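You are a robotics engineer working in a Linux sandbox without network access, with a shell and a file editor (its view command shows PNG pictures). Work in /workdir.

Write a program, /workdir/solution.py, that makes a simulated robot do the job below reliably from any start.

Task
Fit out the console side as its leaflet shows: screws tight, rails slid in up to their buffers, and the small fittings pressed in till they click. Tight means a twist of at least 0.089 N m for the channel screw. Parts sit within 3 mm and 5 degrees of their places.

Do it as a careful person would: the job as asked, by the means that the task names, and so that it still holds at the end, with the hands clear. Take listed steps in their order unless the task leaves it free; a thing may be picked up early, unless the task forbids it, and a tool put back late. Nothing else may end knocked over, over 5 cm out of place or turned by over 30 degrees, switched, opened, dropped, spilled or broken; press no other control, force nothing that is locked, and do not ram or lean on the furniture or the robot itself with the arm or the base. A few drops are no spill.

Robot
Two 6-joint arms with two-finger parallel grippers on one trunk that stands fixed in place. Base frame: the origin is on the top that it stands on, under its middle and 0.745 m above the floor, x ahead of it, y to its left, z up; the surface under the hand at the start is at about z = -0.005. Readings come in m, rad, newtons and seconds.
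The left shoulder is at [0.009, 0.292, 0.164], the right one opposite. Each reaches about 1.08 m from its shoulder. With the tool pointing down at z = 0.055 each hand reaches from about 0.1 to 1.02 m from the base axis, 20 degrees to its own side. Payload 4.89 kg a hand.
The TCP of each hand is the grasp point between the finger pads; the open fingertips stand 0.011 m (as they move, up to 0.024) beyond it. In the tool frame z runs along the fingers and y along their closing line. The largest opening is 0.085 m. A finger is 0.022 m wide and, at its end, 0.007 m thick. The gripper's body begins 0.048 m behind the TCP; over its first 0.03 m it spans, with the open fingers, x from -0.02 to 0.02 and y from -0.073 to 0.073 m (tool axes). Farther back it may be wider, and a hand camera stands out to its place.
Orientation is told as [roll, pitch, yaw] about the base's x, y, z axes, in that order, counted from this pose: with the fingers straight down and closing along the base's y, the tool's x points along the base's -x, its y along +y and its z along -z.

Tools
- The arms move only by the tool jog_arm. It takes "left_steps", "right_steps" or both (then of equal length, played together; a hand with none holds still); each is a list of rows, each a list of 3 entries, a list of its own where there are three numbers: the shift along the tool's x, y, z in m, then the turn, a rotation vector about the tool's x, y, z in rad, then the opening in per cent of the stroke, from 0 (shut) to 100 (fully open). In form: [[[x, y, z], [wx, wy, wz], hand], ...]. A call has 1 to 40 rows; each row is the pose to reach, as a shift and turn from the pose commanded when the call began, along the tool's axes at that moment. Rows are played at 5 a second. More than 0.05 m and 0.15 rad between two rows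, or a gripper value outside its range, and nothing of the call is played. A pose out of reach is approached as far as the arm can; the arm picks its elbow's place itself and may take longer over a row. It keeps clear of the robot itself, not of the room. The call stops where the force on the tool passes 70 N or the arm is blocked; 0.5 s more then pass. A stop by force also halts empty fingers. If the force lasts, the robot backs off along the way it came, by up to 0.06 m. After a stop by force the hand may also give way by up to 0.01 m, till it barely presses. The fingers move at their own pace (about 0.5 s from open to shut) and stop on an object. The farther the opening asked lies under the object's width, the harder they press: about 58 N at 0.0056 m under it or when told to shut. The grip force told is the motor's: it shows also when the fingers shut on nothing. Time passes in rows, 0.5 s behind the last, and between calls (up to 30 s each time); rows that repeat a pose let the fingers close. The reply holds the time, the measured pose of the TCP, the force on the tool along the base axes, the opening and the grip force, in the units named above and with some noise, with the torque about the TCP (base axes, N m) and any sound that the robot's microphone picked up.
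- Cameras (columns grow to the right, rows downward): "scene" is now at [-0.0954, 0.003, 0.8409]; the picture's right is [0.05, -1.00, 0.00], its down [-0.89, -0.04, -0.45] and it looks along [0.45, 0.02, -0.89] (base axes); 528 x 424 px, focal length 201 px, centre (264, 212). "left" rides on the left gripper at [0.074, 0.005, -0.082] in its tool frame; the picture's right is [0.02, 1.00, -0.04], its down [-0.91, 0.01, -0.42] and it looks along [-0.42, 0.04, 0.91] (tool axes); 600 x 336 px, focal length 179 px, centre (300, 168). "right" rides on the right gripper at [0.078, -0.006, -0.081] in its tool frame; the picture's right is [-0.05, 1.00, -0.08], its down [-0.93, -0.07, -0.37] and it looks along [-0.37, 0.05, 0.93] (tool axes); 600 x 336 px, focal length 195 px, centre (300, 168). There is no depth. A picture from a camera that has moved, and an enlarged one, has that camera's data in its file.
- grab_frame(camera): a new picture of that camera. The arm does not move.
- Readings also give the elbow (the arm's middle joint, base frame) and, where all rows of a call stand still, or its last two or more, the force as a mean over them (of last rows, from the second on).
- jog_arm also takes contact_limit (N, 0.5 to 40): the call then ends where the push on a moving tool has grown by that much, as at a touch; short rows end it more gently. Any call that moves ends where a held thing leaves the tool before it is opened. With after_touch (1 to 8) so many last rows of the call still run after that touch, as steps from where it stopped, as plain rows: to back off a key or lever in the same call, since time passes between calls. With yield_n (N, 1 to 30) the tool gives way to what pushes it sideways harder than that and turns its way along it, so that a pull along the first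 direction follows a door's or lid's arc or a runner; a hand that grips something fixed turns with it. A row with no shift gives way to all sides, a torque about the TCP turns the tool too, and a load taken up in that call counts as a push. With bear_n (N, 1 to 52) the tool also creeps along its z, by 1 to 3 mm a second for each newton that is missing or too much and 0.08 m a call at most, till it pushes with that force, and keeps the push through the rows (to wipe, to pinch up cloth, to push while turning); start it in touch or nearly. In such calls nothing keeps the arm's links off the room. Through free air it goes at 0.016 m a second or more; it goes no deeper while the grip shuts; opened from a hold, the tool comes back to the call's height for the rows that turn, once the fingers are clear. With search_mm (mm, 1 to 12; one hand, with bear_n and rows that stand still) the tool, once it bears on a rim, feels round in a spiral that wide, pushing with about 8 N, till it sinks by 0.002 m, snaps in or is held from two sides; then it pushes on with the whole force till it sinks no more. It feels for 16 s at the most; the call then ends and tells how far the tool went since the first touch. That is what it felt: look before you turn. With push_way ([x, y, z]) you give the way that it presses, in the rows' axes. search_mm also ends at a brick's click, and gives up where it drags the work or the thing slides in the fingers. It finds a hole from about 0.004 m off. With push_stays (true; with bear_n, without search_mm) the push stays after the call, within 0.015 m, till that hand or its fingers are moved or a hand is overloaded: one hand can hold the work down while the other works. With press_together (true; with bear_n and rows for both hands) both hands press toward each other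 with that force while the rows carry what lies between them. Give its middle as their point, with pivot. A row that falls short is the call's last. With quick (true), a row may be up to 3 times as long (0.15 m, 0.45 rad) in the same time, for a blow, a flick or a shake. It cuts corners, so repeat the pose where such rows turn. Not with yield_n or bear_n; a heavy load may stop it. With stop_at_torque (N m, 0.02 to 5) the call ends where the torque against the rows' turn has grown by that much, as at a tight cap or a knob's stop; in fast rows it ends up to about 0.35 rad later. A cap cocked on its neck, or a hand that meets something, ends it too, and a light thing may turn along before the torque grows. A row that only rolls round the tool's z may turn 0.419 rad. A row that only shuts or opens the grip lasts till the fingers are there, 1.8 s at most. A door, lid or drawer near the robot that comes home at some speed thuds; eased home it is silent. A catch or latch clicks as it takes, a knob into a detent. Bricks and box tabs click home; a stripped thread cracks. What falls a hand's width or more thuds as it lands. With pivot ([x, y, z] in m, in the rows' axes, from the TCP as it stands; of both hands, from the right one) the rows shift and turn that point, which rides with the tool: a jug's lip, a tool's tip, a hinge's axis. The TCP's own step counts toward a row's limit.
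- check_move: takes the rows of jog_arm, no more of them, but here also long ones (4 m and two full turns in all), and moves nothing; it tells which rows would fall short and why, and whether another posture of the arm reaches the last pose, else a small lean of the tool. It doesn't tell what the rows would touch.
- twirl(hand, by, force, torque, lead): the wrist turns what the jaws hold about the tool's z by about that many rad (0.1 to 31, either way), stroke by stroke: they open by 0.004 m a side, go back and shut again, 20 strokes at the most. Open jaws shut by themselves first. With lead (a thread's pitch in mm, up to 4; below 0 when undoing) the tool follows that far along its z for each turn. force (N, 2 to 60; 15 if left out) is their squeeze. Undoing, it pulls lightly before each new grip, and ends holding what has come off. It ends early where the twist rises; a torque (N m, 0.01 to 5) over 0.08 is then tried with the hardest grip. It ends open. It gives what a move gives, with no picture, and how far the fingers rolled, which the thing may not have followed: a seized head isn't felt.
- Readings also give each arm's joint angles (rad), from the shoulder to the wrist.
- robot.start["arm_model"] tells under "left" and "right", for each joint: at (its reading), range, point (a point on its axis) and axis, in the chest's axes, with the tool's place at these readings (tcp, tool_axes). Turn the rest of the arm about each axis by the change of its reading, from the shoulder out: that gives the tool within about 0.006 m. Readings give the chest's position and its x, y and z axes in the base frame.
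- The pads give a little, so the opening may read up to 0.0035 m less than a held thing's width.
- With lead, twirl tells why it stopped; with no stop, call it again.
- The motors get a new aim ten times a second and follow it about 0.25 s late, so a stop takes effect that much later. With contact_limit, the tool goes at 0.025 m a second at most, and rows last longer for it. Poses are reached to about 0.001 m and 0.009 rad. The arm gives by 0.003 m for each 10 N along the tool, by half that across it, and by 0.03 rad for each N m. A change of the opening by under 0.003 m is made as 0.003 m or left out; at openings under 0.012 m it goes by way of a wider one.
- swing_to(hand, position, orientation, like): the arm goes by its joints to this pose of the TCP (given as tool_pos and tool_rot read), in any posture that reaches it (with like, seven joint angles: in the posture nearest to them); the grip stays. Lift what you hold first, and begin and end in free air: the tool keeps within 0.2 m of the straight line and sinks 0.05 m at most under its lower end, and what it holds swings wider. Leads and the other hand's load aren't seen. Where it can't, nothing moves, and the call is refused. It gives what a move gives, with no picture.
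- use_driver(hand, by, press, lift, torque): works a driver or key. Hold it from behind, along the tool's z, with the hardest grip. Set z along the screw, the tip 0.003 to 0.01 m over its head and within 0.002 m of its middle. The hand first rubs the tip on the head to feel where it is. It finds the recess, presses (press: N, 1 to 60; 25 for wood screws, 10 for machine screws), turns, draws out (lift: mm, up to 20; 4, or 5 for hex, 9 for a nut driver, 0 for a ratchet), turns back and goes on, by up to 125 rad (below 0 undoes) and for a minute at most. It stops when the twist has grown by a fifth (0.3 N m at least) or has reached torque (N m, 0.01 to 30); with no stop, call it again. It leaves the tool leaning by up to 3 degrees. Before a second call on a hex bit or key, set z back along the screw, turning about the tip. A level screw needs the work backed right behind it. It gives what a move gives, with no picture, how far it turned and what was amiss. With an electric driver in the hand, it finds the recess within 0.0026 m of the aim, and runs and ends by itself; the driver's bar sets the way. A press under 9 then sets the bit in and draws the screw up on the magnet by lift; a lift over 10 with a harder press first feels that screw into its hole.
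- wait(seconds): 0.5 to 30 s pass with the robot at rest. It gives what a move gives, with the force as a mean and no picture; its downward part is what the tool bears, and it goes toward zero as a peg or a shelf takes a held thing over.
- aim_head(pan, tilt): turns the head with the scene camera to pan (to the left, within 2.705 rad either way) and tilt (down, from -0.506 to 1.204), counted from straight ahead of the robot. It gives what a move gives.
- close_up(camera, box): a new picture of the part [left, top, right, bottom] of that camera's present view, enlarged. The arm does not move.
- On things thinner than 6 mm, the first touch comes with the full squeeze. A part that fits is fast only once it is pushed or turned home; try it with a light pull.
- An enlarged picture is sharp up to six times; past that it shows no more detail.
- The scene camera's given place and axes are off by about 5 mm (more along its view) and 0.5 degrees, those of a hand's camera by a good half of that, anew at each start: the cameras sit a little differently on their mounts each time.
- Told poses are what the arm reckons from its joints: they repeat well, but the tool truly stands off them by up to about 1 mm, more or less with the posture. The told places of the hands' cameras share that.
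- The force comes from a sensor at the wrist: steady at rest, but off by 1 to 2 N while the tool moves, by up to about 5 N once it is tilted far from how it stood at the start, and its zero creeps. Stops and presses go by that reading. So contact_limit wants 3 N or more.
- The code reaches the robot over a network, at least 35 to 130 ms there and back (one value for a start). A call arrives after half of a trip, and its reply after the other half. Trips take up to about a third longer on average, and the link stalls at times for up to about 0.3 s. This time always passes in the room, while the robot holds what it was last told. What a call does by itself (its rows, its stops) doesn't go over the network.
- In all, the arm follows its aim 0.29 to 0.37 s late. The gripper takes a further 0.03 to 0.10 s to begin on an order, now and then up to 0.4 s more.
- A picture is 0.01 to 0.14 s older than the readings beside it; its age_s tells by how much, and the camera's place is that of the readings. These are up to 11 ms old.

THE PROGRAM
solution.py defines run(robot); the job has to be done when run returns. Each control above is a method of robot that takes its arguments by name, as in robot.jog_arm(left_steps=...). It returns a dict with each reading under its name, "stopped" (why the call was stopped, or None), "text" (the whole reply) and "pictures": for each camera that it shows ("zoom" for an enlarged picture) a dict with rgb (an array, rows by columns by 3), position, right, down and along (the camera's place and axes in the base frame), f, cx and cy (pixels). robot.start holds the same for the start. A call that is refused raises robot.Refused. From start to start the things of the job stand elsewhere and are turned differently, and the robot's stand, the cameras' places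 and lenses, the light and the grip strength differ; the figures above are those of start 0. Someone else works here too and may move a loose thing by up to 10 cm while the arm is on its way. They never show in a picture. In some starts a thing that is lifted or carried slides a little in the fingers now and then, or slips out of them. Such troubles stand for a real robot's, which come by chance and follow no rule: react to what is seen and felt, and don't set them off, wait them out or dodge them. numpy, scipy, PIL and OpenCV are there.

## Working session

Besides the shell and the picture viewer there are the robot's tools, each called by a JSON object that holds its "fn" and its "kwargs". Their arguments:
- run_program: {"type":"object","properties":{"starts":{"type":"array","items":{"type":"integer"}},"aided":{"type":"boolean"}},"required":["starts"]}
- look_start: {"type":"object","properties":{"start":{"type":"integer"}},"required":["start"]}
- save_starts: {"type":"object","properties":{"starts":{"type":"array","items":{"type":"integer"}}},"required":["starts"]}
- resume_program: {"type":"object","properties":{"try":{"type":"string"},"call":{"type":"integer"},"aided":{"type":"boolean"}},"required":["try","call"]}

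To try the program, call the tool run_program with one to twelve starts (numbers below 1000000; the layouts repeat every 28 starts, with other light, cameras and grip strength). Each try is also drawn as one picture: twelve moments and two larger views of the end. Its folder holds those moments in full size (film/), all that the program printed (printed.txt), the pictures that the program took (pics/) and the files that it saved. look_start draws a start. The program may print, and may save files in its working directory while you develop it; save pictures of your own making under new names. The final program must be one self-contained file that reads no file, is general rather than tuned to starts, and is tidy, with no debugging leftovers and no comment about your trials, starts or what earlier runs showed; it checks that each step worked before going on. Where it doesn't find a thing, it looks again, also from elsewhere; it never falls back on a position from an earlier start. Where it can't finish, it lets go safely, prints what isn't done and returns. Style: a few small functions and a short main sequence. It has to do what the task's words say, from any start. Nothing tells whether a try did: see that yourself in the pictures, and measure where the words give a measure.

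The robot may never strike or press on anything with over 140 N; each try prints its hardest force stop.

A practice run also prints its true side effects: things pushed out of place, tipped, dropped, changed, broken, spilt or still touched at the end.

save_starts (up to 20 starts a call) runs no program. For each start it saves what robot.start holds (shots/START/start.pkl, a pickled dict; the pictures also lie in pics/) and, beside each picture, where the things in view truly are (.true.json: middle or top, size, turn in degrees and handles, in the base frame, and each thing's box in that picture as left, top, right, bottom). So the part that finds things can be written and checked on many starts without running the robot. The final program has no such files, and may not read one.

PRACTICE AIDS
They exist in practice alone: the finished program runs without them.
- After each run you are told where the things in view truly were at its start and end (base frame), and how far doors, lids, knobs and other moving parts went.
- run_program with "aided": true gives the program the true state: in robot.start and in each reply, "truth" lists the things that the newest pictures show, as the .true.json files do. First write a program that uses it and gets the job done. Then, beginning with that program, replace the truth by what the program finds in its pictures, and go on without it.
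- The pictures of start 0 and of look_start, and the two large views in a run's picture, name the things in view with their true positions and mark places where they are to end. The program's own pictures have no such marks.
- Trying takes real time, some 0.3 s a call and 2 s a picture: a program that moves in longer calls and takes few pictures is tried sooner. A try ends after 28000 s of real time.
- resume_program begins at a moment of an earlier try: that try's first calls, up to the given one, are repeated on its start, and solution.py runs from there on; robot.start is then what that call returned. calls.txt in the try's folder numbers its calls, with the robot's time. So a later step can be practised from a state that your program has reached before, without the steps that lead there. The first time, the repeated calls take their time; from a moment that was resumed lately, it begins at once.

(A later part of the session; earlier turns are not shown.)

{"fn": "run_program", "kwargs": {"starts": [512,513,514,515,516,517,518,519,520,521,522,523]}}

```text
start 512: the program ran to its end; ended at 1493 s after 952 calls; force stops 0; side effects: none; picture: runs/078_start512/film.png
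truly, at the start (base frame, m): runner channel middle [0.2, 0.369, 0.009], turned -86.0 degrees; runner rail middle [0.366, 0.391, 0.018], turned -86.0 degrees; runner channel middle [0.29, 0.381, 0.009], turned -84.0 degrees; runner rail middle [0.462, 0.416, 0.018], turned -90.0 degrees; runner buffer middle [0.368, -0.18, 0.023], turned -68.0 degrees; release catch middle [0.404, -0.216, 0.017], turned -84.0 degrees; panel clip middle [0.366, -0.28, 0.017], turned 6.0 degrees; runner buffer middle [0.367, -0.231, 0.023], turned -97.0 degrees; release catch middle [0.413, -0.305, 0.017], turned -84.0 degrees; panel clip middle [0.373, -0.345, 0.017], turned 6.0 degrees; channel screw middle [0.309, -0.196, 0.014], turned -84.0 degrees; channel screw middle [0.314, -0.245, 0.014], turned -84.0 degrees; channel screw middle [0.32, -0.295, 0.014], turned -84.0 degrees; channel screw middle [0.325, -0.345, 0.014], turned -84.0 degrees; fluted dowel middle [0.263, -0.175, 0.015], turned -84.0 degrees; fluted dowel middle [0.268, -0.215, 0.015], turned -84.0 degrees
truly, at the end (base frame, m): runner channel middle [0.397, 0.076, 0.042], turned -84.0 degrees; runner rail middle [0.306, 0.075, 0.054], turned -84.0 degrees; runner channel middle [0.307, 0.066, 0.042], turned -84.0 degrees; runner rail middle [0.395, 0.085, 0.054], turned -84.0 degrees; runner buffer middle [0.32, -0.046, 0.051], turned -84.0 degrees; release catch middle [0.3, 0.125, 0.058], turned -84.0 degrees; panel clip middle [0.324, -0.085, 0.043], turned 96.0 degrees; runner buffer middle [0.409, -0.037, 0.051], turned -84.0 degrees; release catch middle [0.39, 0.134, 0.058], turned -84.0 degrees; panel clip middle [0.413, -0.075, 0.043], turned 95.0 degrees; fluted dowel middle [0.449, 0.171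, 0.04], turned -83.0 degrees; fluted dowel middle [0.461, 0.062, 0.041], turned -80.0 degrees; fluted dowel middle [0.472, -0.048, 0.041], turned -86.0 degrees; console side middle [0.354, 0.05, 0.029], turned -84.0 degrees; console side leaflet middle [0.641, 0.224, 0.129], turned -82.0 degrees; cross screwdriver middle [0.509, -0.253, 0.097], turned -99.0 degrees
truly, parts that move: way bar (green end pushed in: it drives in; red: o slides from -5 (shut) to 5 (open) mm: 5 at the start, 5 to 5 on the way, 5 at the end; electric cross screwdriver shaft turns from 0 (shut) to 360 (open) degrees: 0.1 at the start, -7638 to 0.1 on the way, -7638 at the end
A fresh attempt with the dowel: the dowel does not click in.
The console side is fitted out.

start 513: the program ran to its end; ended at 1307 s after 858 calls; force stops 0; side effects: none; picture: runs/078_start513/film.png
truly, at the start (base frame, m): runner channel middle [0.241, 0.362, 0.008], turned -86.0 degrees; runner rail middle [0.397, 0.344, 0.018], turned -91.0 degrees; runner channel middle [0.319, 0.356, 0.008], turned -93.0 degrees; runner rail middle [0.482, 0.33, 0.018], turned -109.0 degrees; runner buffer middle [0.269, -0.195, 0.022], turned -102.0 degrees; release catch middle [0.307, -0.25, 0.017], turned -97.0 degrees; panel clip middle [0.257, -0.304, 0.017], turned -7.0 degrees; runner buffer middle [0.271, -0.237, 0.022], turned -123.0 degrees; release catch middle [0.297, -0.339, 0.017], turned -97.0 degrees; panel clip middle [0.249, -0.369, 0.017], turned -7.0 degrees; channel screw middle [0.22, -0.209, 0.014], turned -97.0 degrees; channel screw middle [0.214, -0.259, 0.014], turned -97.0 degrees; channel screw middle [0.208, -0.308, 0.014], turned -97.0 degrees; channel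 screw middle [0.202, -0.358, 0.014], turned -97.0 degrees; fluted dowel middle [0.18, -0.179, 0.015], turned -97.0 degrees; fluted dowel middle [0.175, -0.219, 0.015], turned -97.0 degrees
truly, at the end (base frame, m): runner channel middle [0.366, 0.036, 0.041], turned -97.0 degrees; runner rail middle [0.277, 0.056, 0.053], turned -97.0 degrees; runner channel middle [0.277, 0.046, 0.041], turned -97.0 degrees; runner rail middle [0.367, 0.045, 0.053], turned -97.0 degrees; runner buffer middle [0.263, -0.066, 0.051], turned -97.0 degrees; release catch middle [0.283, 0.105, 0.057], turned -97.0 degrees; panel clip middle [0.259, -0.104, 0.043], turned 84.0 degrees; runner buffer middle [0.353, -0.076, 0.051], turned -97.0 degrees; release catch middle [0.373, 0.094, 0.057], turned -97.0 degrees; panel clip middle [0.348, -0.115, 0.043], turned 83.0 degrees; fluted dowel middle [0.438, 0.117, 0.04], turned -93.0 degrees; fluted dowel middle [0.425, 0.008, 0.04], turned -99.0 degrees; fluted dowel middle [0.412, -0.101, 0.04], turned -98.0 degrees; console side leaflet middle [0.614, 0.11, 0.128], turned -95.0 degrees; console side middle [0.319, 0.02, 0.029], turned -97.0 degrees; cross screwdriver middle [0.471, -0.23, 0.097], turned -70.0 degrees
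truly, parts that move: way bar (green end pushed in: it drives in; red: o slides from -5 (shut) to 5 (open) mm: 5 at the start, 5 to 5 on the way, 5 at the end; electric cross screwdriver shaft turns from 0 (shut) to 360 (open) degrees: 0.1 at the start, -1855.6 to 0.1 on the way, -1855.6 at the end
A fresh attempt with the catch: the left arm was stopped in row 25 (left hand): the held thing left the tool; the commanded pose is now the measured one.
The console side is fitted out.

start 514: the program ran to its end; ended at 1241 s after 853 calls; force stops 0; side effects: none; picture: runs/078_start514/film.png
truly, at the start (base frame, m): runner channel middle [0.223, 0.373, 0.012], turned -102.0 degrees; runner rail middle [0.395, 0.355, 0.021], turned -90.0 degrees; runner channel middle [0.328, 0.355, 0.012], turned -95.0 degrees; runner rail middle [0.503, 0.328, 0.017], turned -95.0 degrees; runner buffer middle [0.286, -0.196, 0.025], turned -95.0 degrees; release catch middle [0.312, -0.239, 0.02], turned -96.0 degrees; panel clip middle [0.262, -0.295, 0.02], turned -6.0 degrees; runner buffer middle [0.267, -0.246, 0.025], turned -90.0 degrees; release catch middle [0.303, -0.329, 0.02], turned -96.0 degrees; panel clip middle [0.256, -0.359, 0.02], turned -6.0 degrees; channel screw middle [0.214, -0.3, 0.017], turned -96.0 degrees; channel screw middle [0.209, -0.35, 0.017], turned -96.0 degrees; fluted dowel middle [0.183, -0.171, 0.018], turned -96.0 degrees; fluted dowel middle [0.179, -0.211, 0.018], turned -96.0 degrees; fluted dowel middle [0.175, -0.251, 0.018], turned -96.0 degrees; fluted dowel middle [0.171, -0.291, 0.018], turned -96.0 degrees
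truly, at the end (base frame, m): runner channel middle [0.365, 0.047, 0.045], turned -96.0 degrees; runner rail middle [0.276, 0.065, 0.056], turned -96.0 degrees; runner channel middle [0.275, 0.056, 0.045], turned -96.0 degrees; runner rail middle [0.365, 0.057, 0.056], turned -96.0 degrees; runner buffer middle [0.264, -0.056, 0.054], turned -96.0 degrees; release catch middle [0.281, 0.115, 0.06], turned -95.0 degrees; panel clip middle [0.26, -0.095, 0.046], turned 84.0 degrees; runner buffer middle [0.354, -0.065, 0.054], turned -96.0 degrees; release catch middle [0.37, 0.106, 0.06], turned -96.0 degrees; panel clip middle [0.35, -0.104, 0.046], turned 84.0 degrees; channel screw middle [0.282, 0.126, 0.039], turned -150.0 degrees; fluted dowel middle [0.435, 0.13, 0.043], turned -91.0 degrees; fluted dowel middle [0.425, 0.02, 0.043], turned -100.0 degrees; fluted dowel middle [0.414, -0.089, 0.043], turned -96.0 degrees; console side leaflet middle [0.623, 0.132, 0.131], turned -98.0 degrees; console side middle [0.318, 0.031, 0.032], turned -96.0 degrees
truly, parts that move: way bar (green end pushed in: it drives in; red: o slides from -5 (shut) to 5 (open) mm: 5 at the start, 5 to 5 on the way, 5 at the end
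The console side is fitted out.

start 515: the program ran to its end; ended at 1446 s after 921 calls; force stops 0; side effects: none; picture: runs/078_start515/film.png
truly, at the start (base frame, m): runner channel middle [0.18, 0.397, 0.01], turned -97.0 degrees; runner rail middle [0.35, 0.411, 0.019], turned -79.0 degrees; runner channel middle [0.272, 0.41, 0.01], turned -84.0 degrees; runner rail middle [0.442, 0.391, 0.019], turned -97.0 degrees; runner buffer middle [0.296, -0.137, 0.023], turned -99.0 degrees; release catch middle [0.32, -0.196, 0.018], turned -90.0 degrees; panel clip middle [0.276, -0.256, 0.018], turned 0.0 degrees; runner buffer middle [0.278, -0.182, 0.023], turned -98.0 degrees; release catch middle [0.32, -0.286, 0.018], turned -90.0 degrees; panel clip middle [0.275, -0.321, 0.018], turned 0.0 degrees; channel screw middle [0.228, -0.166, 0.015], turned -90.0 degrees; channel screw middle [0.228, -0.216, 0.015], turned -90.0 degrees; channel screw middle [0.228, -0.266, 0.015], turned -90.0 degrees; channel screw middle [0.227, -0.316, 0.015], turned -90.0 degrees; fluted dowel middle [0.185, -0.141, 0.016], turned -90.0 degrees; fluted dowel middle [0.185, -0.181, 0.016], turned -90.0 degrees
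truly, at the end (base frame, m): runner channel middle [0.346, 0.094, 0.043], turned -90.0 degrees; runner rail middle [0.345, 0.103, 0.054], turned -90.0 degrees; runner channel middle [0.256, 0.095, 0.043], turned -90.0 degrees; runner rail middle [0.256, 0.104, 0.054], turned -91.0 degrees; runner buffer middle [0.255, -0.018, 0.052], turned -91.0 degrees; release catch middle [0.256, 0.154, 0.059], turned -91.0 degrees; panel clip middle [0.255, -0.057, 0.044], turned 90.0 degrees; runner buffer middle [0.345, -0.019, 0.052], turned -90.0 degrees; release catch middle [0.346, 0.153, 0.059], turned -91.0 degrees; panel clip middle [0.345, -0.058, 0.044], turned 90.0 degrees; fluted dowel middle [0.409, 0.183, 0.041], turned -101.0 degrees; fluted dowel middle [0.408, 0.073, 0.041], turned -93.0 degrees; fluted dowel middle [0.407, -0.037, 0.041], turned -89.0 degrees; console side leaflet middle [0.59, 0.162, 0.13], turned -84.0 degrees; console side middle [0.301, 0.074, 0.03], turned -90.0 degrees; cross screwdriver middle [0.544, -0.148, 0.098], turned -106.0 degrees
truly, parts that move: way bar (green end pushed in: it drives in; red: o slides from -5 (shut) to 5 (open) mm: 5 at the start, 5 to 5 on the way, 5 at the end; electric cross screwdriver shaft turns from 0 (shut) to 360 (open) degrees: -3729.5 at the start, -3729.5 to -3729.5 on the way, -3729.5 at the end
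A fresh attempt with the rail: the left arm does not get to its aim.
A fresh attempt with the rail: the left arm does not get to its aim.
The console side is fitted out.

start 516: the program ran to its end; ended at 1312 s after 911 calls; force stops 0; side effects: none; picture: runs/078_start516/film.png
truly, at the start (base frame, m): runner channel middle [0.061, 0.21, 0.004], turned -83.0 degrees; runner rail middle [0.224, 0.241, 0.013], turned -79.0 degrees; runner channel middle [0.14, 0.232, 0.004], turned -84.0 degrees; runner rail middle [0.294, 0.264, 0.013], turned -79.0 degrees; runner buffer middle [0.286, -0.294, 0.018], turned -71.0 degrees; release catch middle [0.326, -0.349, 0.012], turned -77.0 degrees; panel clip middle [0.297, -0.417, 0.012], turned 13.0 degrees; runner buffer middle [0.277, -0.335, 0.018], turned -88.0 degrees; release catch middle [0.346, -0.436, 0.012], turned -77.0 degrees; panel clip middle [0.311, -0.48, 0.012], turned 13.0 degrees; channel screw middle [0.23, -0.34, 0.009], turned -77.0 degrees; channel screw middle [0.241, -0.389, 0.009], turned -77.0 degrees; channel screw middle [0.252, -0.438, 0.009], turned -77.0 degrees; channel screw middle [0.263, -0.486, 0.009], turned -77.0 degrees; fluted dowel middle [0.182, -0.325, 0.01], turned -77.0 degrees; fluted dowel middle [0.191, -0.364, 0.01], turned -77.0 degrees
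truly, at the end (base frame, m): runner channel middle [0.286, -0.06, 0.037], turned -77.0 degrees; runner rail middle [0.283, -0.051, 0.048], turned -77.0 degrees; runner channel middle [0.198, -0.08, 0.037], turned -77.0 degrees; runner rail middle [0.196, -0.071, 0.048], turned -77.0 degrees; runner buffer middle [0.223, -0.19, 0.046], turned -77.0 degrees; release catch middle [0.184, -0.022, 0.053], turned -77.0 degrees; panel clip middle [0.232, -0.228, 0.038], turned -77.0 degrees; runner buffer middle [0.311, -0.17, 0.046], turned -77.0 degrees; release catch middle [0.272, -0.002, 0.053], turned -77.0 degrees; panel clip middle [0.32, -0.208, 0.038], turned 103.0 degrees; fluted dowel middle [0.326, 0.041, 0.035], turned -67.0 degrees; fluted dowel middle [0.351, -0.066, 0.035], turned -67.0 degrees; fluted dowel middle [0.376, -0.173, 0.036], turned -67.0 degrees; console side leaflet middle [0.489, 0.087, 0.124], turned -74.0 degrees; console side middle [0.247, -0.09, 0.024], turned -77.0 degrees; cross screwdriver middle [0.503, -0.322, 0.092], turned -109.0 degrees
truly, parts that move: way bar (green end pushed in: it drives in; red: o slides from -5 (shut) to 5 (open) mm: 5 at the start, 5 to 5 on the way, 5 at the end; electric cross screwdriver shaft turns from 0 (shut) to 360 (open) degrees: 0.1 at the start, -7580.6 to 0.1 on the way, -7580.6 at the end
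A fresh attempt with the rail: the left arm was stopped in row 5 (left hand): the held thing left the tool; the commanded pose is now the measured one.
The console side is fitted out.

start 517: the program ran to its end; ended at 1257 s after 854 calls; force stops 0; side effects: none; picture: runs/078_start517/film.png
truly, at the start (base frame, m): runner channel middle [0.19, 0.402, 0.008], turned -100.0 degrees; runner rail middle [0.361, 0.406, 0.018], turned -83.0 degrees; runner channel middle [0.279, 0.4, 0.008], turned -89.0 degrees; runner rail middle [0.448, 0.381, 0.018], turned -103.0 degrees; runner buffer middle [0.273, -0.138, 0.022], turned -103.0 degrees; release catch middle [0.317, -0.2, 0.017], turned -92.0 degrees; panel clip middle [0.271, -0.259, 0.017], turned -2.0 degrees; runner buffer middle [0.273, -0.199, 0.022], turned -92.0 degrees; release catch middle [0.314, -0.29, 0.017], turned -92.0 degrees; panel clip middle [0.27, -0.324, 0.017], turned -2.0 degrees; channel screw middle [0.226, -0.168, 0.014], turned -92.0 degrees; channel screw middle [0.224, -0.218, 0.014], turned -92.0 degrees; channel screw middle [0.223, -0.268, 0.014], turned -92.0 degrees; channel screw middle [0.222, -0.318, 0.014], turned -92.0 degrees; electric cross screwdriver middle [0.532, -0.249, 0.155], turned -107.0 degrees; way bar (green end pushed in: it drives in; red: o middle [0.528, -0.248, 0.104], slid to 0.005 (shut -0.005, open 0.005)
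truly, at the end (base frame, m): runner channel middle [0.349, 0.09, 0.041], turned -91.0 degrees; runner rail middle [0.349, 0.1, 0.053], turned -91.0 degrees; runner channel middle [0.259, 0.093, 0.041], turned -91.0 degrees; runner rail middle [0.259, 0.102, 0.053], turned -91.0 degrees; runner buffer middle [0.256, -0.02, 0.051], turned -91.0 degrees; release catch middle [0.26, 0.152, 0.057], turned -91.0 degrees; panel clip middle [0.255, -0.059, 0.043], turned 88.0 degrees; runner buffer middle [0.346, -0.022, 0.051], turned -91.0 degrees; release catch middle [0.35, 0.15, 0.057], turned -92.0 degrees; panel clip middle [0.345, -0.061, 0.043], turned 89.0 degrees; fluted dowel middle [0.413, 0.178, 0.04], turned -87.0 degrees; fluted dowel middle [0.41, 0.068, 0.04], turned -97.0 degrees; fluted dowel middle [0.407, -0.042, 0.04], turned -92.0 degrees; console side leaflet middle [0.614, 0.131, 0.128], turned -92.0 degrees; console side middle [0.304, 0.071, 0.029], turned -92.0 degrees; cross screwdriver middle [0.557, -0.169, 0.097], turned -107.0 degrees
truly, parts that move: way bar (green end pushed in: it drives in; red: o slides from -5 (shut) to 5 (open) mm: 5 at the start, 5 to 5 on the way, 5 at the end; electric cross screwdriver shaft turns from 0 (shut) to 360 (open) degrees: 0.1 at the start, 0.1 to 0.1 on the way, 0.1 at the end
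The console side is fitted out.

start 518: the program ran to its end; ended at 1330 s after 855 calls; force stops 0; side effects: none; picture: runs/078_start518/film.png
truly, at the start (base frame, m): runner channel middle [0.222, 0.368, 0.007], turned -106.0 degrees; runner rail middle [0.415, 0.408, 0.016], turned -83.0 degrees; runner channel middle [0.324, 0.379, 0.007], turned -99.0 degrees; runner rail middle [0.471, 0.423, 0.016], turned -82.0 degrees; runner buffer middle [0.376, -0.172, 0.021], turned -96.0 degrees; release catch middle [0.397, -0.218, 0.015], turned -87.0 degrees; panel clip middle [0.356, -0.28, 0.015], turned 3.0 degrees; runner buffer middle [0.358, -0.204, 0.021], turned -95.0 degrees; release catch middle [0.401, -0.308, 0.015], turned -87.0 degrees; panel clip middle [0.359, -0.345, 0.015], turned 3.0 degrees; fluted dowel middle [0.259, -0.17, 0.013], turned -87.0 degrees; fluted dowel middle [0.261, -0.21, 0.013], turned -87.0 degrees; fluted dowel middle [0.263, -0.25, 0.013], turned -87.0 degrees; fluted dowel middle [0.265, -0.29, 0.013], turned -87.0 degrees; fluted dowel middle [0.267, -0.33, 0.013], turned -87.0 degrees; fluted dowel middle [0.269, -0.37, 0.013], turned -87.0 degrees
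truly, at the end (base frame, m): runner channel middle [0.407, 0.073, 0.04], turned -87.0 degrees; runner rail middle [0.316, 0.078, 0.052], turned -87.0 degrees; runner channel middle [0.317, 0.069, 0.04], turned -87.0 degrees; runner rail middle [0.405, 0.082, 0.052], turned -87.0 degrees; runner buffer middle [0.322, -0.044, 0.049], turned -87.0 degrees; release catch middle [0.313, 0.128, 0.056], turned -87.0 degrees; panel clip middle [0.324, -0.083, 0.041], turned 93.0 degrees; runner buffer middle [0.412, -0.039, 0.049], turned -87.0 degrees; release catch middle [0.403, 0.132, 0.056], turned -87.0 degrees; panel clip middle [0.414, -0.078, 0.041], turned 92.0 degrees; channel screw middle [0.313, 0.139, 0.035], turned -138.0 degrees; fluted dowel middle [0.464, 0.165, 0.038], turned -92.0 degrees; fluted dowel middle [0.47, 0.056, 0.038], turned -86.0 degrees; fluted dowel middle [0.475, -0.054, 0.038], turned -83.0 degrees; console side leaflet middle [0.653, 0.186, 0.127], turned -90.0 degrees; console side middle [0.363, 0.05, 0.027], turned -87.0 degrees
truly, parts that move: way bar (green end pushed in: it drives in; red: o slides from -5 (shut) to 5 (open) mm: 5 at the start, 5 to 5 on the way, 5 at the end; electric cross screwdriver shaft turns from 0 (shut) to 360 (open) degrees: 0.1 at the start, -7515.9 to 0.1 on the way, -7515.9 at the end
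The console side is fitted out.

start 519: the program ran to its end; ended at 1231 s after 805 calls; force stops 0; side effects: none; picture: runs/078_start519/film.png
truly, at the start (base frame, m): runner channel middle [0.135, 0.233, 0.004], turned -65.0 degrees; runner rail middle [0.304, 0.28, 0.014], turned -83.0 degrees; runner channel middle [0.217, 0.26, 0.004], turned -71.0 degrees; runner rail middle [0.386, 0.286, 0.014], turned -86.0 degrees; runner buffer middle [0.366, -0.267, 0.018], turned -101.0 degrees; release catch middle [0.39, -0.322, 0.013], turned -79.0 degrees; panel clip middle [0.358, -0.39, 0.013], turned 11.0 degrees; runner buffer middle [0.334, -0.304, 0.018], turned -73.0 degrees; release catch middle [0.407, -0.41, 0.013], turned -79.0 degrees; panel clip middle [0.371, -0.453, 0.013], turned 11.0 degrees; channel screw middle [0.294, -0.31, 0.01], turned -79.0 degrees; channel screw middle [0.303, -0.359, 0.01], turned -79.0 degrees; channel screw middle [0.313, -0.409, 0.01], turned -79.0 degrees; channel screw middle [0.323, -0.458, 0.01], turned -79.0 degrees; fluted dowel middle [0.247, -0.294, 0.011], turned -79.0 degrees; fluted dowel middle [0.255, -0.333, 0.011], turned -79.0 degrees
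truly, at the end (base frame, m): runner channel middle [0.358, -0.032, 0.037], turned -79.0 degrees; runner rail middle [0.268, -0.041, 0.049], turned -79.0 degrees; runner channel middle [0.27, -0.049, 0.037], turned -79.0 degrees; runner rail middle [0.356, -0.023, 0.049], turned -79.0 degrees; runner buffer middle [0.292, -0.16, 0.047], turned -79.0 degrees; release catch middle [0.258, 0.009, 0.053], turned -79.0 degrees; panel clip middle [0.299, -0.199, 0.039], turned 101.0 degrees; runner buffer middle [0.38, -0.143, 0.047], turned -79.0 degrees; release catch middle [0.347, 0.026, 0.053], turned -79.0 degrees; panel clip middle [0.387, -0.181, 0.039], turned 101.0 degrees; channel screw middle [0.256, 0.019, 0.032], turned -117.0 degrees; fluted dowel middle [0.402, 0.067, 0.036], turned -68.0 degrees; fluted dowel middle [0.423, -0.041, 0.036], turned -76.0 degrees; console side leaflet middle [0.591, 0.039, 0.124], turned -72.0 degrees; console side middle [0.318, -0.061, 0.025], turned -79.0 degrees; cross screwdriver middle [0.608, -0.267, 0.093], turned -115.0 degrees
truly, parts that move: way bar (green end pushed in: it drives in; red: o slides from -5 (shut) to 5 (open) mm: 5 at the start, 5 to 5 on the way, 5 at the end
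The console side is fitted out.

start 520: the program ran to its end; ended at 2380 s after 1809 calls; force stops 0; side effects: none; picture: runs/078_start520/film.png
truly, at the start (base frame, m): runner channel middle [0.174, 0.233, 0.003], turned -77.0 degrees; runner rail middle [0.362, 0.282, 0.013], turned -82.0 degrees; runner channel middle [0.251, 0.244, 0.003], turned -78.0 degrees; runner rail middle [0.426, 0.256, 0.013], turned -83.0 degrees; runner buffer middle [0.349, -0.292, 0.017], turned -92.0 degrees; release catch middle [0.384, -0.35, 0.012], turned -84.0 degrees; panel clip middle [0.347, -0.414, 0.012], turned 6.0 degrees; runner buffer middle [0.328, -0.34, 0.017], turned -85.0 degrees; release catch middle [0.394, -0.439, 0.012], turned -84.0 degrees; panel clip middle [0.354, -0.479, 0.012], turned 6.0 degrees; fluted dowel middle [0.244, -0.31, 0.01], turned -84.0 degrees; fluted dowel middle [0.248, -0.35, 0.01], turned -84.0 degrees; electric cross screwdriver middle [0.502, -0.426, 0.15], turned -101.0 degrees; console side leaflet middle [0.587, 0.047, 0.123], turned -84.0 degrees; way bar (green end pushed in: it drives in; red: o middle [0.497, -0.425, 0.099], slid to 0.005 (shut -0.005, open 0.005); cross screwdriver middle [0.519, -0.343, 0.092], turned -101.0 degrees
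truly, at the end (base frame, m): runner channel middle [0.376, -0.059, 0.036], turned -84.0 degrees; runner rail middle [0.375, -0.05, 0.048], turned -83.0 degrees; runner channel middle [0.287, -0.069, 0.036], turned -84.0 degrees; runner rail middle [0.287, -0.059, 0.048], turned -84.0 degrees; runner buffer middle [0.3, -0.181, 0.046], turned -84.0 degrees; release catch middle [0.384, -0.35, 0.012], turned -84.0 degrees; panel clip middle [0.347, -0.414, 0.012], turned 6.0 degrees; runner buffer middle [0.389, -0.171, 0.046], turned -83.0 degrees; release catch middle [0.281, -0.009, 0.052], turned -84.0 degrees; panel clip middle [0.354, -0.479, 0.012], turned 6.0 degrees; electric cross screwdriver middle [0.5, -0.426, 0.15], turned -100.0 degrees; cross screwdriver middle [0.519, -0.343, 0.092], turned -101.0 degrees; tool block middle [0.511, -0.384, 0.026], turned -101.0 degrees; console side middle [0.334, -0.084, 0.024], turned -84.0 degrees
truly, parts that move: way bar (green end pushed in: it drives in; red: o slides from -5 (shut) to 5 (open) mm: 5 at the start, 5 to 5 on the way, 5 at the end; electric cross screwdriver shaft turns from 0 (shut) to 360 (open) degrees: 0.1 at the start, -7631.4 to 0.1 on the way, -7631.4 at the end
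A fresh attempt with the catch: the catch cannot be gripped.
A fresh attempt with the catch: the catch cannot be gripped.
A fresh attempt with the catch: the catch cannot be gripped.
A fresh attempt with the catch: the catch cannot be gripped.
A fresh attempt with the catch: the catch cannot be gripped.
Stopped: the catch cannot be gripped. Not done: the fitting of each catch, clip, dowel.

start 521: the program ran to its end; ended at 1242 s after 846 calls; force stops 0; side effects: none; picture: runs/078_start521/film.png
truly, at the start (base frame, m): runner channel middle [0.196, 0.392, 0.003], turned -87.0 degrees; runner rail middle [0.341, 0.396, 0.012], turned -88.0 degrees; runner channel middle [0.275, 0.398, 0.003], turned -90.0 degrees; runner rail middle [0.422, 0.396, 0.012], turned -80.0 degrees; runner buffer middle [0.305, -0.142, 0.017], turned -87.0 degrees; release catch middle [0.324, -0.204, 0.011], turned -89.0 degrees; panel clip middle [0.281, -0.264, 0.011], turned 1.0 degrees; runner buffer middle [0.283, -0.188, 0.017], turned -131.0 degrees; release catch middle [0.325, -0.294, 0.011], turned -89.0 degrees; panel clip middle [0.282, -0.329, 0.011], turned 1.0 degrees; electric cross screwdriver middle [0.462, -0.302, 0.149], turned -75.0 degrees; console side leaflet middle [0.593, 0.1, 0.123], turned -85.0 degrees; way bar (green end pushed in: it drives in; red: o middle [0.457, -0.303, 0.099], slid to 0.005 (shut -0.005, open 0.005); cross screwdriver middle [0.441, -0.22, 0.091], turned -75.0 degrees; electric cross screwdriver shaft middle [0.463, -0.301, 0.046], turned to 0.1 degrees (shut 0.0, open 360.0); tool block middle [0.452, -0.26, 0.025], turned -75.0 degrees
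truly, at the end (base frame, m): runner channel middle [0.343, 0.088, 0.036], turned -89.0 degrees; runner rail middle [0.253, 0.095, 0.048], turned -89.0 degrees; runner channel middle [0.254, 0.086, 0.036], turned -89.0 degrees; runner rail middle [0.343, 0.097, 0.048], turned -89.0 degrees; runner buffer middle [0.256, -0.027, 0.046], turned -89.0 degrees; release catch middle [0.252, 0.145, 0.052], turned -89.0 degrees; panel clip middle [0.256, -0.066, 0.038], turned 91.0 degrees; runner buffer middle [0.345, -0.025, 0.046], turned -89.0 degrees; release catch middle [0.342, 0.147, 0.052], turned -89.0 degrees; panel clip middle [0.346, -0.064, 0.038], turned 92.0 degrees; channel screw middle [0.252, 0.156, 0.031], turned -139.0 degrees; fluted dowel middle [0.404, 0.178, 0.035], turned -93.0 degrees; fluted dowel middle [0.406, 0.068, 0.035], turned -89.0 degrees; fluted dowel middle [0.407, -0.042, 0.035], turned -86.0 degrees; console side leaflet middle [0.593, 0.1, 0.123], turned -85.0 degrees; console side middle [0.299, 0.066, 0.023], turned -89.0 degrees
truly, parts that move: way bar (green end pushed in: it drives in; red: o slides from -5 (shut) to 5 (open) mm: 5 at the start, 5 to 5 on the way, 5 at the end; electric cross screwdriver shaft turns from 0 (shut) to 360 (open) degrees: 0.1 at the start, -3724.4 to 0.1 on the way, -3724.4 at the end
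The console side is fitted out.

start 522: the program ran to its end; ended at 1271 s after 849 calls; force stops 0; side effects: none; picture: runs/078_start522/film.png
truly, at the start (base frame, m): runner channel middle [0.182, 0.403, 0.009], turned -93.0 degrees; runner rail middle [0.342, 0.399, 0.018], turned -84.0 degrees; runner channel middle [0.274, 0.406, 0.009], turned -88.0 degrees; runner rail middle [0.423, 0.405, 0.018], turned -95.0 degrees; runner buffer middle [0.297, -0.155, 0.022], turned -93.0 degrees; release catch middle [0.345, -0.192, 0.017], turned -88.0 degrees; panel clip middle [0.303, -0.254, 0.017], turned 2.0 degrees; runner buffer middle [0.301, -0.194, 0.022], turned -88.0 degrees; release catch middle [0.348, -0.282, 0.017], turned -88.0 degrees; panel clip middle [0.306, -0.319, 0.017], turned 2.0 degrees; channel screw middle [0.252, -0.166, 0.014], turned -88.0 degrees; channel screw middle [0.254, -0.216, 0.014], turned -88.0 degrees; channel screw middle [0.256, -0.266, 0.014], turned -88.0 degrees; fluted dowel middle [0.209, -0.142, 0.015], turned -88.0 degrees; fluted dowel middle [0.21, -0.182, 0.015], turned -88.0 degrees; fluted dowel middle [0.211, -0.222, 0.015], turned -88.0 degrees
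truly, at the end (base frame, m): runner channel middle [0.36, 0.099, 0.042], turned -88.0 degrees; runner rail middle [0.269, 0.105, 0.053], turned -88.0 degrees; runner channel middle [0.27, 0.095, 0.042], turned -88.0 degrees; runner rail middle [0.36, 0.109, 0.053], turned -88.0 degrees; runner buffer middle [0.274, -0.017, 0.051], turned -88.0 degrees; release catch middle [0.267, 0.155, 0.058], turned -88.0 degrees; panel clip middle [0.275, -0.056, 0.043], turned 93.0 degrees; runner buffer middle [0.364, -0.014, 0.051], turned -88.0 degrees; release catch middle [0.358, 0.159, 0.058], turned -88.0 degrees; panel clip middle [0.365, -0.053, 0.043], turned 92.0 degrees; fluted dowel middle [0.419, 0.19, 0.04], turned -89.0 degrees; fluted dowel middle [0.423, 0.08, 0.04], turned -84.0 degrees; fluted dowel middle [0.426, -0.03, 0.04], turned -97.0 degrees; console side leaflet middle [0.605, 0.212, 0.129], turned -83.0 degrees; console side middle [0.316, 0.076, 0.029], turned -88.0 degrees; cross screwdriver middle [0.505, -0.189, 0.097], turned -105.0 degrees
truly, parts that move: way bar (green end pushed in: it drives in; red: o slides from -5 (shut) to 5 (open) mm: 5 at the start, 5 to 5 on the way, 5 at the end; electric cross screwdriver shaft turns from 0 (shut) to 360 (open) degrees: 0.1 at the start, -7513.1 to 0.1 on the way, -7513.1 at the end
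The console side is fitted out.

start 523: the program ran to its end; ended at 1285 s after 824 calls; force stops 0; side effects: none; picture: runs/078_start523/film.png
truly, at the start (base frame, m): runner channel middle [0.209, 0.388, 0.006], turned -94.0 degrees; runner rail middle [0.363, 0.377, 0.015], turned -94.0 degrees; runner channel middle [0.291, 0.388, 0.006], turned -100.0 degrees; runner rail middle [0.423, 0.383, 0.015], turned -91.0 degrees; runner buffer middle [0.27, -0.145, 0.02], turned -92.0 degrees; release catch middle [0.307, -0.207, 0.014], turned -92.0 degrees; panel clip middle [0.26, -0.265, 0.014], turned -2.0 degrees; runner buffer middle [0.271, -0.185, 0.02], turned -82.0 degrees; release catch middle [0.303, -0.297, 0.014], turned -92.0 degrees; panel clip middle [0.257, -0.33, 0.014], turned -2.0 degrees; channel screw middle [0.216, -0.173, 0.011], turned -92.0 degrees; fluted dowel middle [0.174, -0.146, 0.012], turned -92.0 degrees; fluted dowel middle [0.172, -0.186, 0.012], turned -92.0 degrees; fluted dowel middle [0.171, -0.226, 0.012], turned -92.0 degrees; fluted dowel middle [0.169, -0.266, 0.012], turned -92.0 degrees; fluted dowel middle [0.167, -0.306, 0.012], turned -92.0 degrees
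truly, at the end (base frame, m): runner channel middle [0.344, 0.082, 0.039], turned -93.0 degrees; runner rail middle [0.254, 0.096, 0.051], turned -93.0 degrees; runner channel middle [0.254, 0.086, 0.039], turned -92.0 degrees; runner rail middle [0.344, 0.092, 0.051], turned -93.0 degrees; runner buffer middle [0.249, -0.026, 0.049], turned -93.0 degrees; release catch middle [0.256, 0.145, 0.055], turned -93.0 degrees; panel clip middle [0.247, -0.066, 0.041], turned 87.0 degrees; runner buffer middle [0.339, -0.03, 0.048], turned -92.0 degrees; release catch middle [0.346, 0.142, 0.055], turned -92.0 degrees; panel clip middle [0.337, -0.069, 0.041], turned 88.0 degrees; channel screw middle [0.257, 0.156, 0.034], turned -148.0 degrees; fluted dowel middle [0.41, 0.169, 0.037], turned -89.0 degrees; fluted dowel middle [0.405, 0.059, 0.038], turned -88.0 degrees; fluted dowel middle [0.4, -0.051, 0.038], turned -96.0 degrees; console side leaflet middle [0.578, 0.165, 0.126], turned -86.0 degrees; console side middle [0.298, 0.063, 0.026], turned -92.0 degrees
truly, parts that move: electric cross screwdriver shaft turns from 0 (shut) to 360 (open) degrees: 0.1 at the start, -7551.7 to 0.1 on the way, -7551.7 at the end; way bar (green end pushed in: it drives in; red: o slides from -5 (shut) to 5 (open) mm: 5 at the start, 5 to 5 on the way, 5 at the end
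The console side is fitted out.
```

```bash
cd /workdir; cat src/g_look.py; awk '{print $4}' runs/078_start520/calls.txt | uniq -c | awk '{n+=$1; printf "%d:%s*%d ", n, substr($2,1,5), $1}' | tr ' ' '\n' | awk -F: '$1>440 && $1<800' | tr '\n' ' '
```

```text
# ---------------------------------------------------------------- looking for things

PLAIN, FAINT = 0.5, 0.38  # the clearness from which a thing counts as seen, from near and from afar
RACK = ((-560, -300, -500), (-170, 300, RACK_TOP))
TRAY = ((207, -127, -500), (423, 28, TRAY_TOP))  # the part of it that has sockets
OVER_RACK = [((-335, -60), (-335, 90)), ((-380, 10), (-290, -120)), ((-290, 150), (-250, 0))]  # pairs of standpoints
OVER_TRAY = [((350, -60), (210, -60)), ((250, -130), (300, 10)), ((170, -90), (310, -110))]


def head_views(room, hand, x):
    """Enlarged views of the bench behind the panel over a span of x: from the head as it stands, then turned aside."""
    for pan in (None, 0.2, -0.2):
        if pan:
            hand.robot.aim_head(pan=pan, tilt=1.0)
        wide = View(hand.robot.grab_frame(camera="scene")["pictures"]["scene"])
        area = wide.box_round(apply(inv(room.head_error) @ room.panel, box(x, (50, 330), (-PANEL_TOP, 200))), 4)
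        picture = hand.robot.close_up(camera="scene", box=area)["pictures"]["zoom"]
        yield View(picture, inv(wide.told) @ room.head_error @ wide.told, hand.white)


def find_leaflet(room, hand):
    feet = [room.panel @ shift(x, y, -PANEL_TOP) for x in (-200, -100, 0) for y in (160, 230)]
    for view in head_views(room, hand, (-430, 220)):
        pose, clear = clearest(fit(LEAFLET, [view], foot @ turn(x=-28), foot, (60, 40, 0, 0, 0, 8)) for foot in feet)
        if clear > FAINT:
            room.things.append(Thing(LEAFLET, pose, margin=8))
            return
    raise Trouble("the leaflet is not to be seen")


def find_driver(room, hand):
    """Notes where the driver stands, and how its stand is turned."""
    for view in head_views(room, hand, (120, 520)):
        pose, clear = clearest(find(DRIVER, [view], room.panel, Room.FIXTURES["bench"], shift(z=6), 4))
        if clear > FAINT:
            pose, _ = clearest(fit(STAND, [view], pose @ turn(z=a), pose, (4, 4, 0, 0, 0, 20)) for a in ROUND[::2])
            room.things = [thing for thing in room.things if thing.kind not in (STAND, DRIVER)]
            room.things += [Thing(kind, pose, margin=8) for kind in (STAND, DRIVER)]
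            return
    raise Trouble("the driver is not to be seen")


def overlap(kind, pose, other):
    """Whether a thing at this pose would stand in the other one."""
    for inner, outer, (low, high) in ((pose @ shift(*kind.middle), other.pose, other.kind.bounds),
                                      (other.pose @ shift(*other.kind.middle), pose, kind.bounds)):
        local = apply(inv(outer), inner[:3, 3])
        if np.all((local > low - (6, 6, 15)) & (local < high + (6, 6, 15))):
            return True
    return False


def views_of(room, hand, ground, standpoints):
    """Views of the rack or the tray from standpoints in the panel's frame."""
    (x, y), top = np.transpose(ground)[:2], ground[1][2]
    for standpoint in standpoints:
        below = room.panel @ shift(*standpoint, top)
        if ground is RACK:
            if room.face(hand, below[:3, 3], 330):
                yield room.look(hand, apply(below, box(420, 420, 0)))
        else:
            grid = apply(room.panel, list(itertools.product(np.linspace(*x, 6), np.linspace(*y, 4), [top + 10])))
            if room.face(hand, below[:3, 3], 240, show=grid):
                yield room.look(hand, grid, 26)


def survey(room, hand, ground, standpoints, kinds, least=FAINT):
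    """Looks at a ground from two standpoints, and notes the things that were missing, the clearest first."""
    hand.opening = STROKE
    views, finds = list(views_of(room, hand, ground, standpoints)), []
    for kind in kinds * (len(views) == 2):
        rest, count = shift(z=-kind.sunk), len(SEATS[kind])
        area = Room.FIXTURES["tray"] if kind is BUFFER else ground  # it has no socket, and may lie at the very edge
        found = [result for pair in (views, views[::-1])
                 for result in find(kind, pair[:1] if kind.long else pair, room.panel, area, rest, 3 * count + 4)]
        found += best_row(found, count) if kind.turns == ROUND else []
        finds += [(clear, kind, pose) for pose, clear in found if clear > least * (2.3 if kind.long else 1)]
    finds.sort(key=lambda result: (result[1].turns == ROUND, room.emptied(result[2]), -result[0]))
    for _, kind, pose in finds:
        in_socket = not (kind.long or kind is BUFFER)  # the others may have been put where something else was
        known = (any(overlap(kind, pose, other) for other in room.things + room.dismissed * in_socket)
                 or any(other.kind is kind and gap(other.pose, pose)[0] < 6 for other in room.dismissed))
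        if not known and sum(thing.kind is kind for thing in room.things) < len(SEATS[kind]):
            room.things.append(Thing(kind, pose))


def novelty(before, now, level):
    """How far each pixel lies outside the colours that an earlier view from the same place has round it, from 0 to 1."""
    pixels = np.dstack(np.meshgrid(*map(np.arange, now.size)))
    old, new = colours_at(before, now.on_level(pixels, level)), cv2.GaussianBlur(now.rgb, (0, 0), 0.9)
    old *= np.median((new + 1) / (old + 1), axis=(0, 1))
    beyond = np.maximum(0, np.maximum(new - cv2.dilate(old, None), cv2.erode(old, None) - new))
    contrast = (beyond.sum(2) / ((old + new).sum(2) + 60)) ** 2
    return contrast / (contrast + 0.025 ** 2) * now.shows(pixels, 4)


def silhouette(view, kind, pose):
    """A picture that is 1 on and close round a thing, and 0 elsewhere."""
    corners = np.int32(np.clip(view.project(apply(pose, kind.corners)), -2000, 2000))
    return cv2.dilate(cv2.fillConvexPoly(np.zeros(view.rgb.shape[:2]), cv2.convexHull(corners), 1), np.ones((13, 13)))


def frame_of(points):
    """A level frame in the middle of the points, with x along them."""
    offsets = (points - points.mean(0))[:, :2] @ (1, 1j)
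    return shift(*points.mean(0)) @ turn(z=np.angle((offsets ** 2).sum(), deg=True) / 2)


def changes(room, hand, kind):
    """Places at which something new has turned up since the step began, each with a score: about 2 where it is plain."""
    x, y = np.meshgrid(np.arange(-520, 560, 1.5), np.arange(-300, 300, 1.5))
    ground = np.max([np.where((x > low[0]) & (x < high[0]) & (y > low[1]) & (y < high[1]), high[2], -500)
                     for low, high in Room.FIXTURES.values()], axis=0)
    places = np.array([apply(room.panel, np.dstack([x, y, ground + z])) for z in (5, 12, 19, 26)])
    signs, hand.opening = 0, STROKE
    for tool, before in room.lookouts:
        room.travel(hand, tool)
        now = hand.glance()
        new = novelty(before, now, room.panel[2, 3]) * (0.4 + 0.6 * likeness(kind, cv2.GaussianBlur(now.rgb, (0, 0), 0.8)))
        for pose in [thing.pose for thing in room.things if thing.kind is kind] + room.sockets * (not kind.long):
            new *= 1 - 0.6 * silhouette(now, kind, pose)
        signs += now.sample(np.float32(new), now.project(places))
    scores = np.array([cv2.GaussianBlur(level, (0, 0), kind.width / 4) for level in signs])
    best, level = scores.max(0), scores.argmax(0)
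    spots = []
    for peak in map(tuple, np.argwhere((best > 0.3) & (best == cv2.dilate(best, np.ones((int(1.5 * kind.width),) * 2))))):
        patches = cv2.connectedComponents(np.uint8(best > 0.5 * best[peak]))[1]
        patch = patches == patches[peak]
        spot = frame_of(places[level[peak]][patch])
        known = any(gap(at_height(spot, 0), at_height(thing.pose, 0))[0] < 8 for thing in room.things if thing.kind is kind)
        if best[patch].max() == best[peak] and (best[peak] > 1.15 or not known):
            misses = sum(norm(spot[:3, 3] - apply(miss.pose, kind.middle)) < 12 for miss in room.misses)
            spots.append((spot, best[peak] * 0.85 ** misses * (1 if y[peak] < 160 else 0.7)))
    return sorted(spots, key=lambda spot: -spot[1])


def postures(kind):
    """Turns in steps of 45 degrees that leave a thing looking different each."""
    shapes = {}
    for yaw, pitch, spin in itertools.product(range(0, 360, 45), range(0, 181, 45), range(0, 360, 90)):
        posture = turn(z=yaw) @ turn(y=pitch) @ turn(z=spin) @ shift(*-kind.middle)
        shapes.setdefault(frozenset(map(tuple, np.round(apply(posture, kind.corners) + 0.0123, 1))), posture)
    return list(shapes.values())


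def weight(room, kind, views, pose, clear):
    """How much speaks for a thing at this pose: nothing if it is one of those known, or sunk in anything but a hole."""
    axis = np.linspace(0.4, 1.6, 7)[:, None] * kind.middle if kind.turns == ROUND else kind.middle[None]
    if any(norm(apply(pose, axis)[:, None] - apply(thing.pose, axis), axis=2).min() < 0.7 * kind.width
           for thing in room.things if thing.kind is kind):
        return 0.0
    sunk = -Room(room.panel).afloat(kind, pose) - kind.sunk * (abs(pose[2, 2]) > 0.95)
    sunk *= not room.emptied(pose)
    return clear * np.interp(sunk, (1.5, 6), (1, 0)) * sum(len(Trace(kind, pose, view, 0.35).points) for view in views)


def any_pose(room, kind, views, place):
    """The pose and clearness of a thing that lies anyhow about a place."""
    if kind.long:
        guesses = [place @ turn(z=yaw) @ shift(x, 0, z) for yaw in (0, 180) for x in range(-60, 61, 30) for z in (-7, 6)]
        spread = (15, 6, 6, 12, 5, 5)
    else:
        offsets = [(0, 0, 0), (0, 0, 8)] + [(6, 0, 3), (-6, 0, 3), (0, 6, 3), (0, -6, 3)] * (kind is DOWEL)
        guesses = [shift(*place[:3, 3] + offset) @ posture for offset in offsets for posture in postures(kind)]
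        spread = 3 * (3 + kind.size / 10,) + (20, 20, 20)
    found = []
    for share in (1, 1, 0.4):
        for guess in guesses:
            result = fit(kind, views, guess, guess @ shift(*kind.middle), np.multiply(spread, share))
            astray = norm((apply(result[0], kind.middle) - place[:3, 3])[:2]) / (8 + kind.size / 4)
            found.append((weight(room, kind, views, *result) / (1 + astray ** 2), *result))
        found.sort(key=lambda result: -result[0])
        guesses = [result[1] for result in found[:6]]
    return found[0][1:] if found[0][0] > 0 else (None, 0.0)


def shows_hole(room, hand, pose):
    """Whether a buffer at this pose has its hole in what would be its top."""
    top = pose @ shift(z=BUFFER.bounds[1][2])
    toward = np.degrees(np.arctan2(-top[1, 2], -top[0, 2]))
    tilt, yaw = (40, toward) if abs(toward + 30) < 90 else (-40, toward % 360 - 180)
    room.face(hand, top[:3, 3], 160, *([] if top[2, 2] > 0.7 else [(tilt, 0.6 * tilt), (yaw, yaw - 30, yaw + 30)]))
    view = room.look(hand, apply(pose, BUFFER.corners))
    middle, round_it = (colours_at(view, apply(top, rod(diameter, (0,)))).mean() for diameter in (1.5, 10))
    return abs(np.log(middle / round_it)) > 0.15


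def locate(room, hand, kind, place):
    """Looks at a place from three sides and notes the thing that lies there. Tells whether one does."""
    point, views = place[:3, 3], []
    sides = (((22, 12), (0, -30, 30)), ((-22, -12), (0, -30, 30)), ((25, -25, 12), (-90, -60, 90)),
             ((40, 30), (-45, -20)), ((40, 25), (30, 60, 10)))
    for extra, (tilts, yaws) in itertools.product((0, 90), sides):
        if len(views) < 3 and room.face(hand, point, 140 + 0.7 * kind.size + extra, tilts, yaws):
            views.append(room.look(hand, point + box(*3 * [kind.size + 20]) * (1, 1, 0.2)))
    pose, clear = any_pose(room, kind, views, place) if len(views) > 1 else (None, 0.0)
    if clear < (FAINT + PLAIN) / 2 or room.afloat(kind, pose) > 12:
        return False
    if kind is BUFFER and shows_hole(room, hand, pose) or kind is DOWEL and pose[2, 2] < 0:
        pose = pose @ kind.end_for_end
    if kind.turns == ROUND:  # puts y level
        pose = pose @ turn(z=np.degrees(np.arctan2(pose[2, 1], pose[2, 0])))
    afloat = room.afloat(kind, pose)
    room.things.append(Thing(kind, shift(z=-afloat * (abs(afloat) < 2)) @ pose, stray=True))
    return True


def find_stray(room, hand, kind, least):
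    """Looks for a thing where the workplace has changed by at least that score. Tells whether it found one."""
    for place, score in changes(room, hand, kind)[:3]:
        if score > least and locate(room, hand, kind, place):
            if not room.loose(DOWEL) and apply(inv(room.panel), place[:3, 3])[0] > 150:  # they may be in the way
                survey(room, hand, TRAY, OVER_TRAY[0], [DOWEL])
            return True
    return False


def search(room, hand, kind):
    """Looks for a thing that got lost, and in one way after another till a loose one of the kind is known."""
    ground, pairs = (RACK, OVER_RACK) if kind.long else (TRAY, OVER_TRAY)
    if room.lost and not find_stray(room, hand, kind, 0.6 if kind in (BUFFER, CATCH) else 1.15):
        room.things += [Thing(kind, pose) for pose in room.sockets[-1:]]  # it may have fallen back
    room.lost = False
    for standpoints, least in zip(pairs + pairs[:1], (1.15, 0.8, 0.5, 0.3)):
        if not room.loose(kind):
            survey(room, hand, ground, standpoints, [kind], min(FAINT, 0.2 + least / 6))
        if room.loose(kind) or find_stray(room, hand, kind, least):
            return
        if least < 1:
            room.forget(kind)
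    room.dismissed = []  # so that a fresh search passes over no place
    raise Trouble(f"no {kind.name} is to be seen")


def spot(room, hand, thing):
    """Looks at a thing from near and corrects its pose. Tells whether it is there."""
    kind, guesses = thing.kind, [thing.pose]
    view = room.look(hand, apply(thing.pose, kind.corners))
    frame = shift(*apply(thing.pose, kind.middle)) @ turn(z=heading(thing.pose))
    spins_unseen = kind.turns == ROUND and abs(thing.pose[2, 2]) > 0.95
    doubt = 3 if thing.stray or spins_unseen else 8  # these were found from more than one side
    spread = np.array((50, 8, 0, 0, 0, 5) if kind.long else (doubt, doubt, 0, 0, 0, 0 if spins_unseen else 20))
    if 180 not in kind.turns and not thing.stray:
        guesses.append(thing.pose @ turn(z=180))
    pose, clear = clearest(refit(kind, [view], guess, frame, np.minimum(spread, 3), spread) for guess in guesses)
    if kind.long:
        pose, clear = refit(kind, [view], pose, pose @ shift(*kind.middle), (1, 1, 0, 0, 0, 1), (4, 4, 6, 15, 4, 1))
    seen = clear > PLAIN * (1.3 if kind.long and not thing.stray else 1)
    if seen:
        thing.pose = pose
    return seen
441:check*1 442:jog_a*1 443:close*1 448:jog_a*5 450:check*2 455:jog_a*5 456:check*1 457:jog_a*1 458:close*1 459:check*1 460:jog_a*1 461:close*1 462:check*1 463:jog_a*1 464:close*1 465:check*1 466:jog_a*1 468:close*2 469:check*1 470:jog_a*1 472:check*2 473:jog_a*1 474:close*1 475:jog_a*1 476:close*1 478:jog_a*2 481:check*3 482:jog_a*1 483:close*1 484:jog_a*1 485:close*1 488:jog_a*3 489:check*1 490:jog_a*1 491:check*1 492:jog_a*1 493:close*1 500:jog_a*7 501:check*1 502:jog_a*1 504:check*2 505:jog_a*1 506:close*1 507:jog_a*1 510:check*3 511:jog_a*1 512:close*1 513:jog_a*1 516:check*3 517:jog_a*1 518:close*1 519:jog_a*1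 520:check*1 521:jog_a*1 522:close*1 523:check*1 524:jog_a*1 525:close*1 526:check*1 527:jog_a*1 528:close*1 529:check*1 530:jog_a*1 531:close*1 532:check*1 533:jog_a*1 534:close*1 535:check*1 536:jog_a*1 537:close*1 538:check*1 539:jog_a*1 540:close*1 541:check*1 542:jog_a*1 543:close*1 544:check*1 545:jog_a*1 546:close*1 547:check*1 548:jog_a*1 549:close*1 550:check*1 551:jog_a*1 552:close*1 553:check*1 554:jog_a*1 555:close*1 556:check*1 557:jog_a*1 559:check*2 560:jog_a*1 561:close*1 562:jog_a*1 565:check*3 566:jog_a*1 567:close*1 568:jog_a*1 571:check*3 572:jog_a*1 573:close*1 574:jog_a*1 575:check*1 576:jog_a*1 577:close*1 578:check*1 579:jog_a*1 580:close*1 581:check*1 582:jog_a*1 583:close*1 584:check*1 585:jog_a*1 586:close*1 587:check*1 588:jog_a*1 589:close*1 590:check*1 591:jog_a*1 592:close*1 593:check*1 594:jog_a*1 595:close*1 596:check*1 597:jog_a*1 598:close*1 599:check*1 600:jog_a*1 601:close*1 602:check*1 603:jog_a*1 604:close*1 605:check*1 606:jog_a*1 607:close*1 608:check*1 609:jog_a*1 610:close*1 611:check*1 612:jog_a*1 614:check*2 615:jog_a*1 616:close*1 617:jog_a*1 620:check*3 622:jog_a*2 623:close*1 624:jog_a*1 627:check*3 628:jog_a*1 629:close*1 630:jog_a*1 631:check*1 632:jog_a*1 633:close*1 634:check*1 635:jog_a*1 636:close*1 637:check*1 638:jog_a*1 639:close*1 640:check*1 641:jog_a*1 642:close*1 643:check*1 644:jog_a*1 645:close*1 646:check*1 647:jog_a*1 648:close*1 649:check*1 650:jog_a*1 651:close*1 652:check*1 653:jog_a*1 654:close*1 655:check*1 656:jog_a*1 657:close*1 658:check*1 659:jog_a*1 660:close*1 661:check*1 662:jog_a*1 663:close*1 664:check*1 665:jog_a*1 666:close*1 667:check*1 668:jog_a*1 670:check*2 671:jog_a*1 672:close*1 673:jog_a*1 676:check*3 677:jog_a*1 678:close*1 679:jog_a*1 682:check*3 683:jog_a*1 684:close*1 685:jog_a*1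 686:wait*1 687:jog_a*1 688:check*1 689:jog_a*1 690:close*1 691:check*1 692:jog_a*1 693:close*1 694:check*1 695:jog_a*1 696:close*1 697:check*1 698:jog_a*1 699:close*1 700:check*1 701:jog_a*1 702:close*1 703:check*1 704:jog_a*1 705:close*1 706:check*1 707:jog_a*1 708:close*1 709:check*1 710:jog_a*1 711:close*1 712:check*1 713:jog_a*1 714:close*1 715:check*1 716:jog_a*1 717:close*1 718:check*1 719:jog_a*1 720:close*1 721:check*1 722:jog_a*1 723:close*1 724:check*1 725:jog_a*1 727:check*2 728:jog_a*1 729:close*1 730:jog_a*1 733:check*3 734:jog_a*1 735:close*1 736:jog_a*1 739:check*3 740:jog_a*1 741:close*1 742:jog_a*1 743:check*1 744:jog_a*1 745:close*1 746:check*1 747:jog_a*1 748:close*1 749:check*1 750:jog_a*1 751:close*1 752:check*1 753:jog_a*1 754:close*1 755:check*1 756:jog_a*1 757:close*1 758:check*1 759:jog_a*1 760:close*1 761:check*1 762:jog_a*1 763:close*1 764:check*1 765:jog_a*1 766:close*1 767:check*1 768:jog_a*1 769:close*1 770:check*1 771:jog_a*1 772:close*1 773:check*1 774:jog_a*1 775:close*1 776:check*1 777:jog_a*1 778:close*1 779:check*1 780:jog_a*1 782:check*2 783:jog_a*1 784:close*1 785:jog_a*1 788:check*3 789:jog_a*1 790:close*1 791:jog_a*1 794:check*3 795:jog_a*1 796:close*1 797:jog_a*1 798:check*1 799:jog_a*1 
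```

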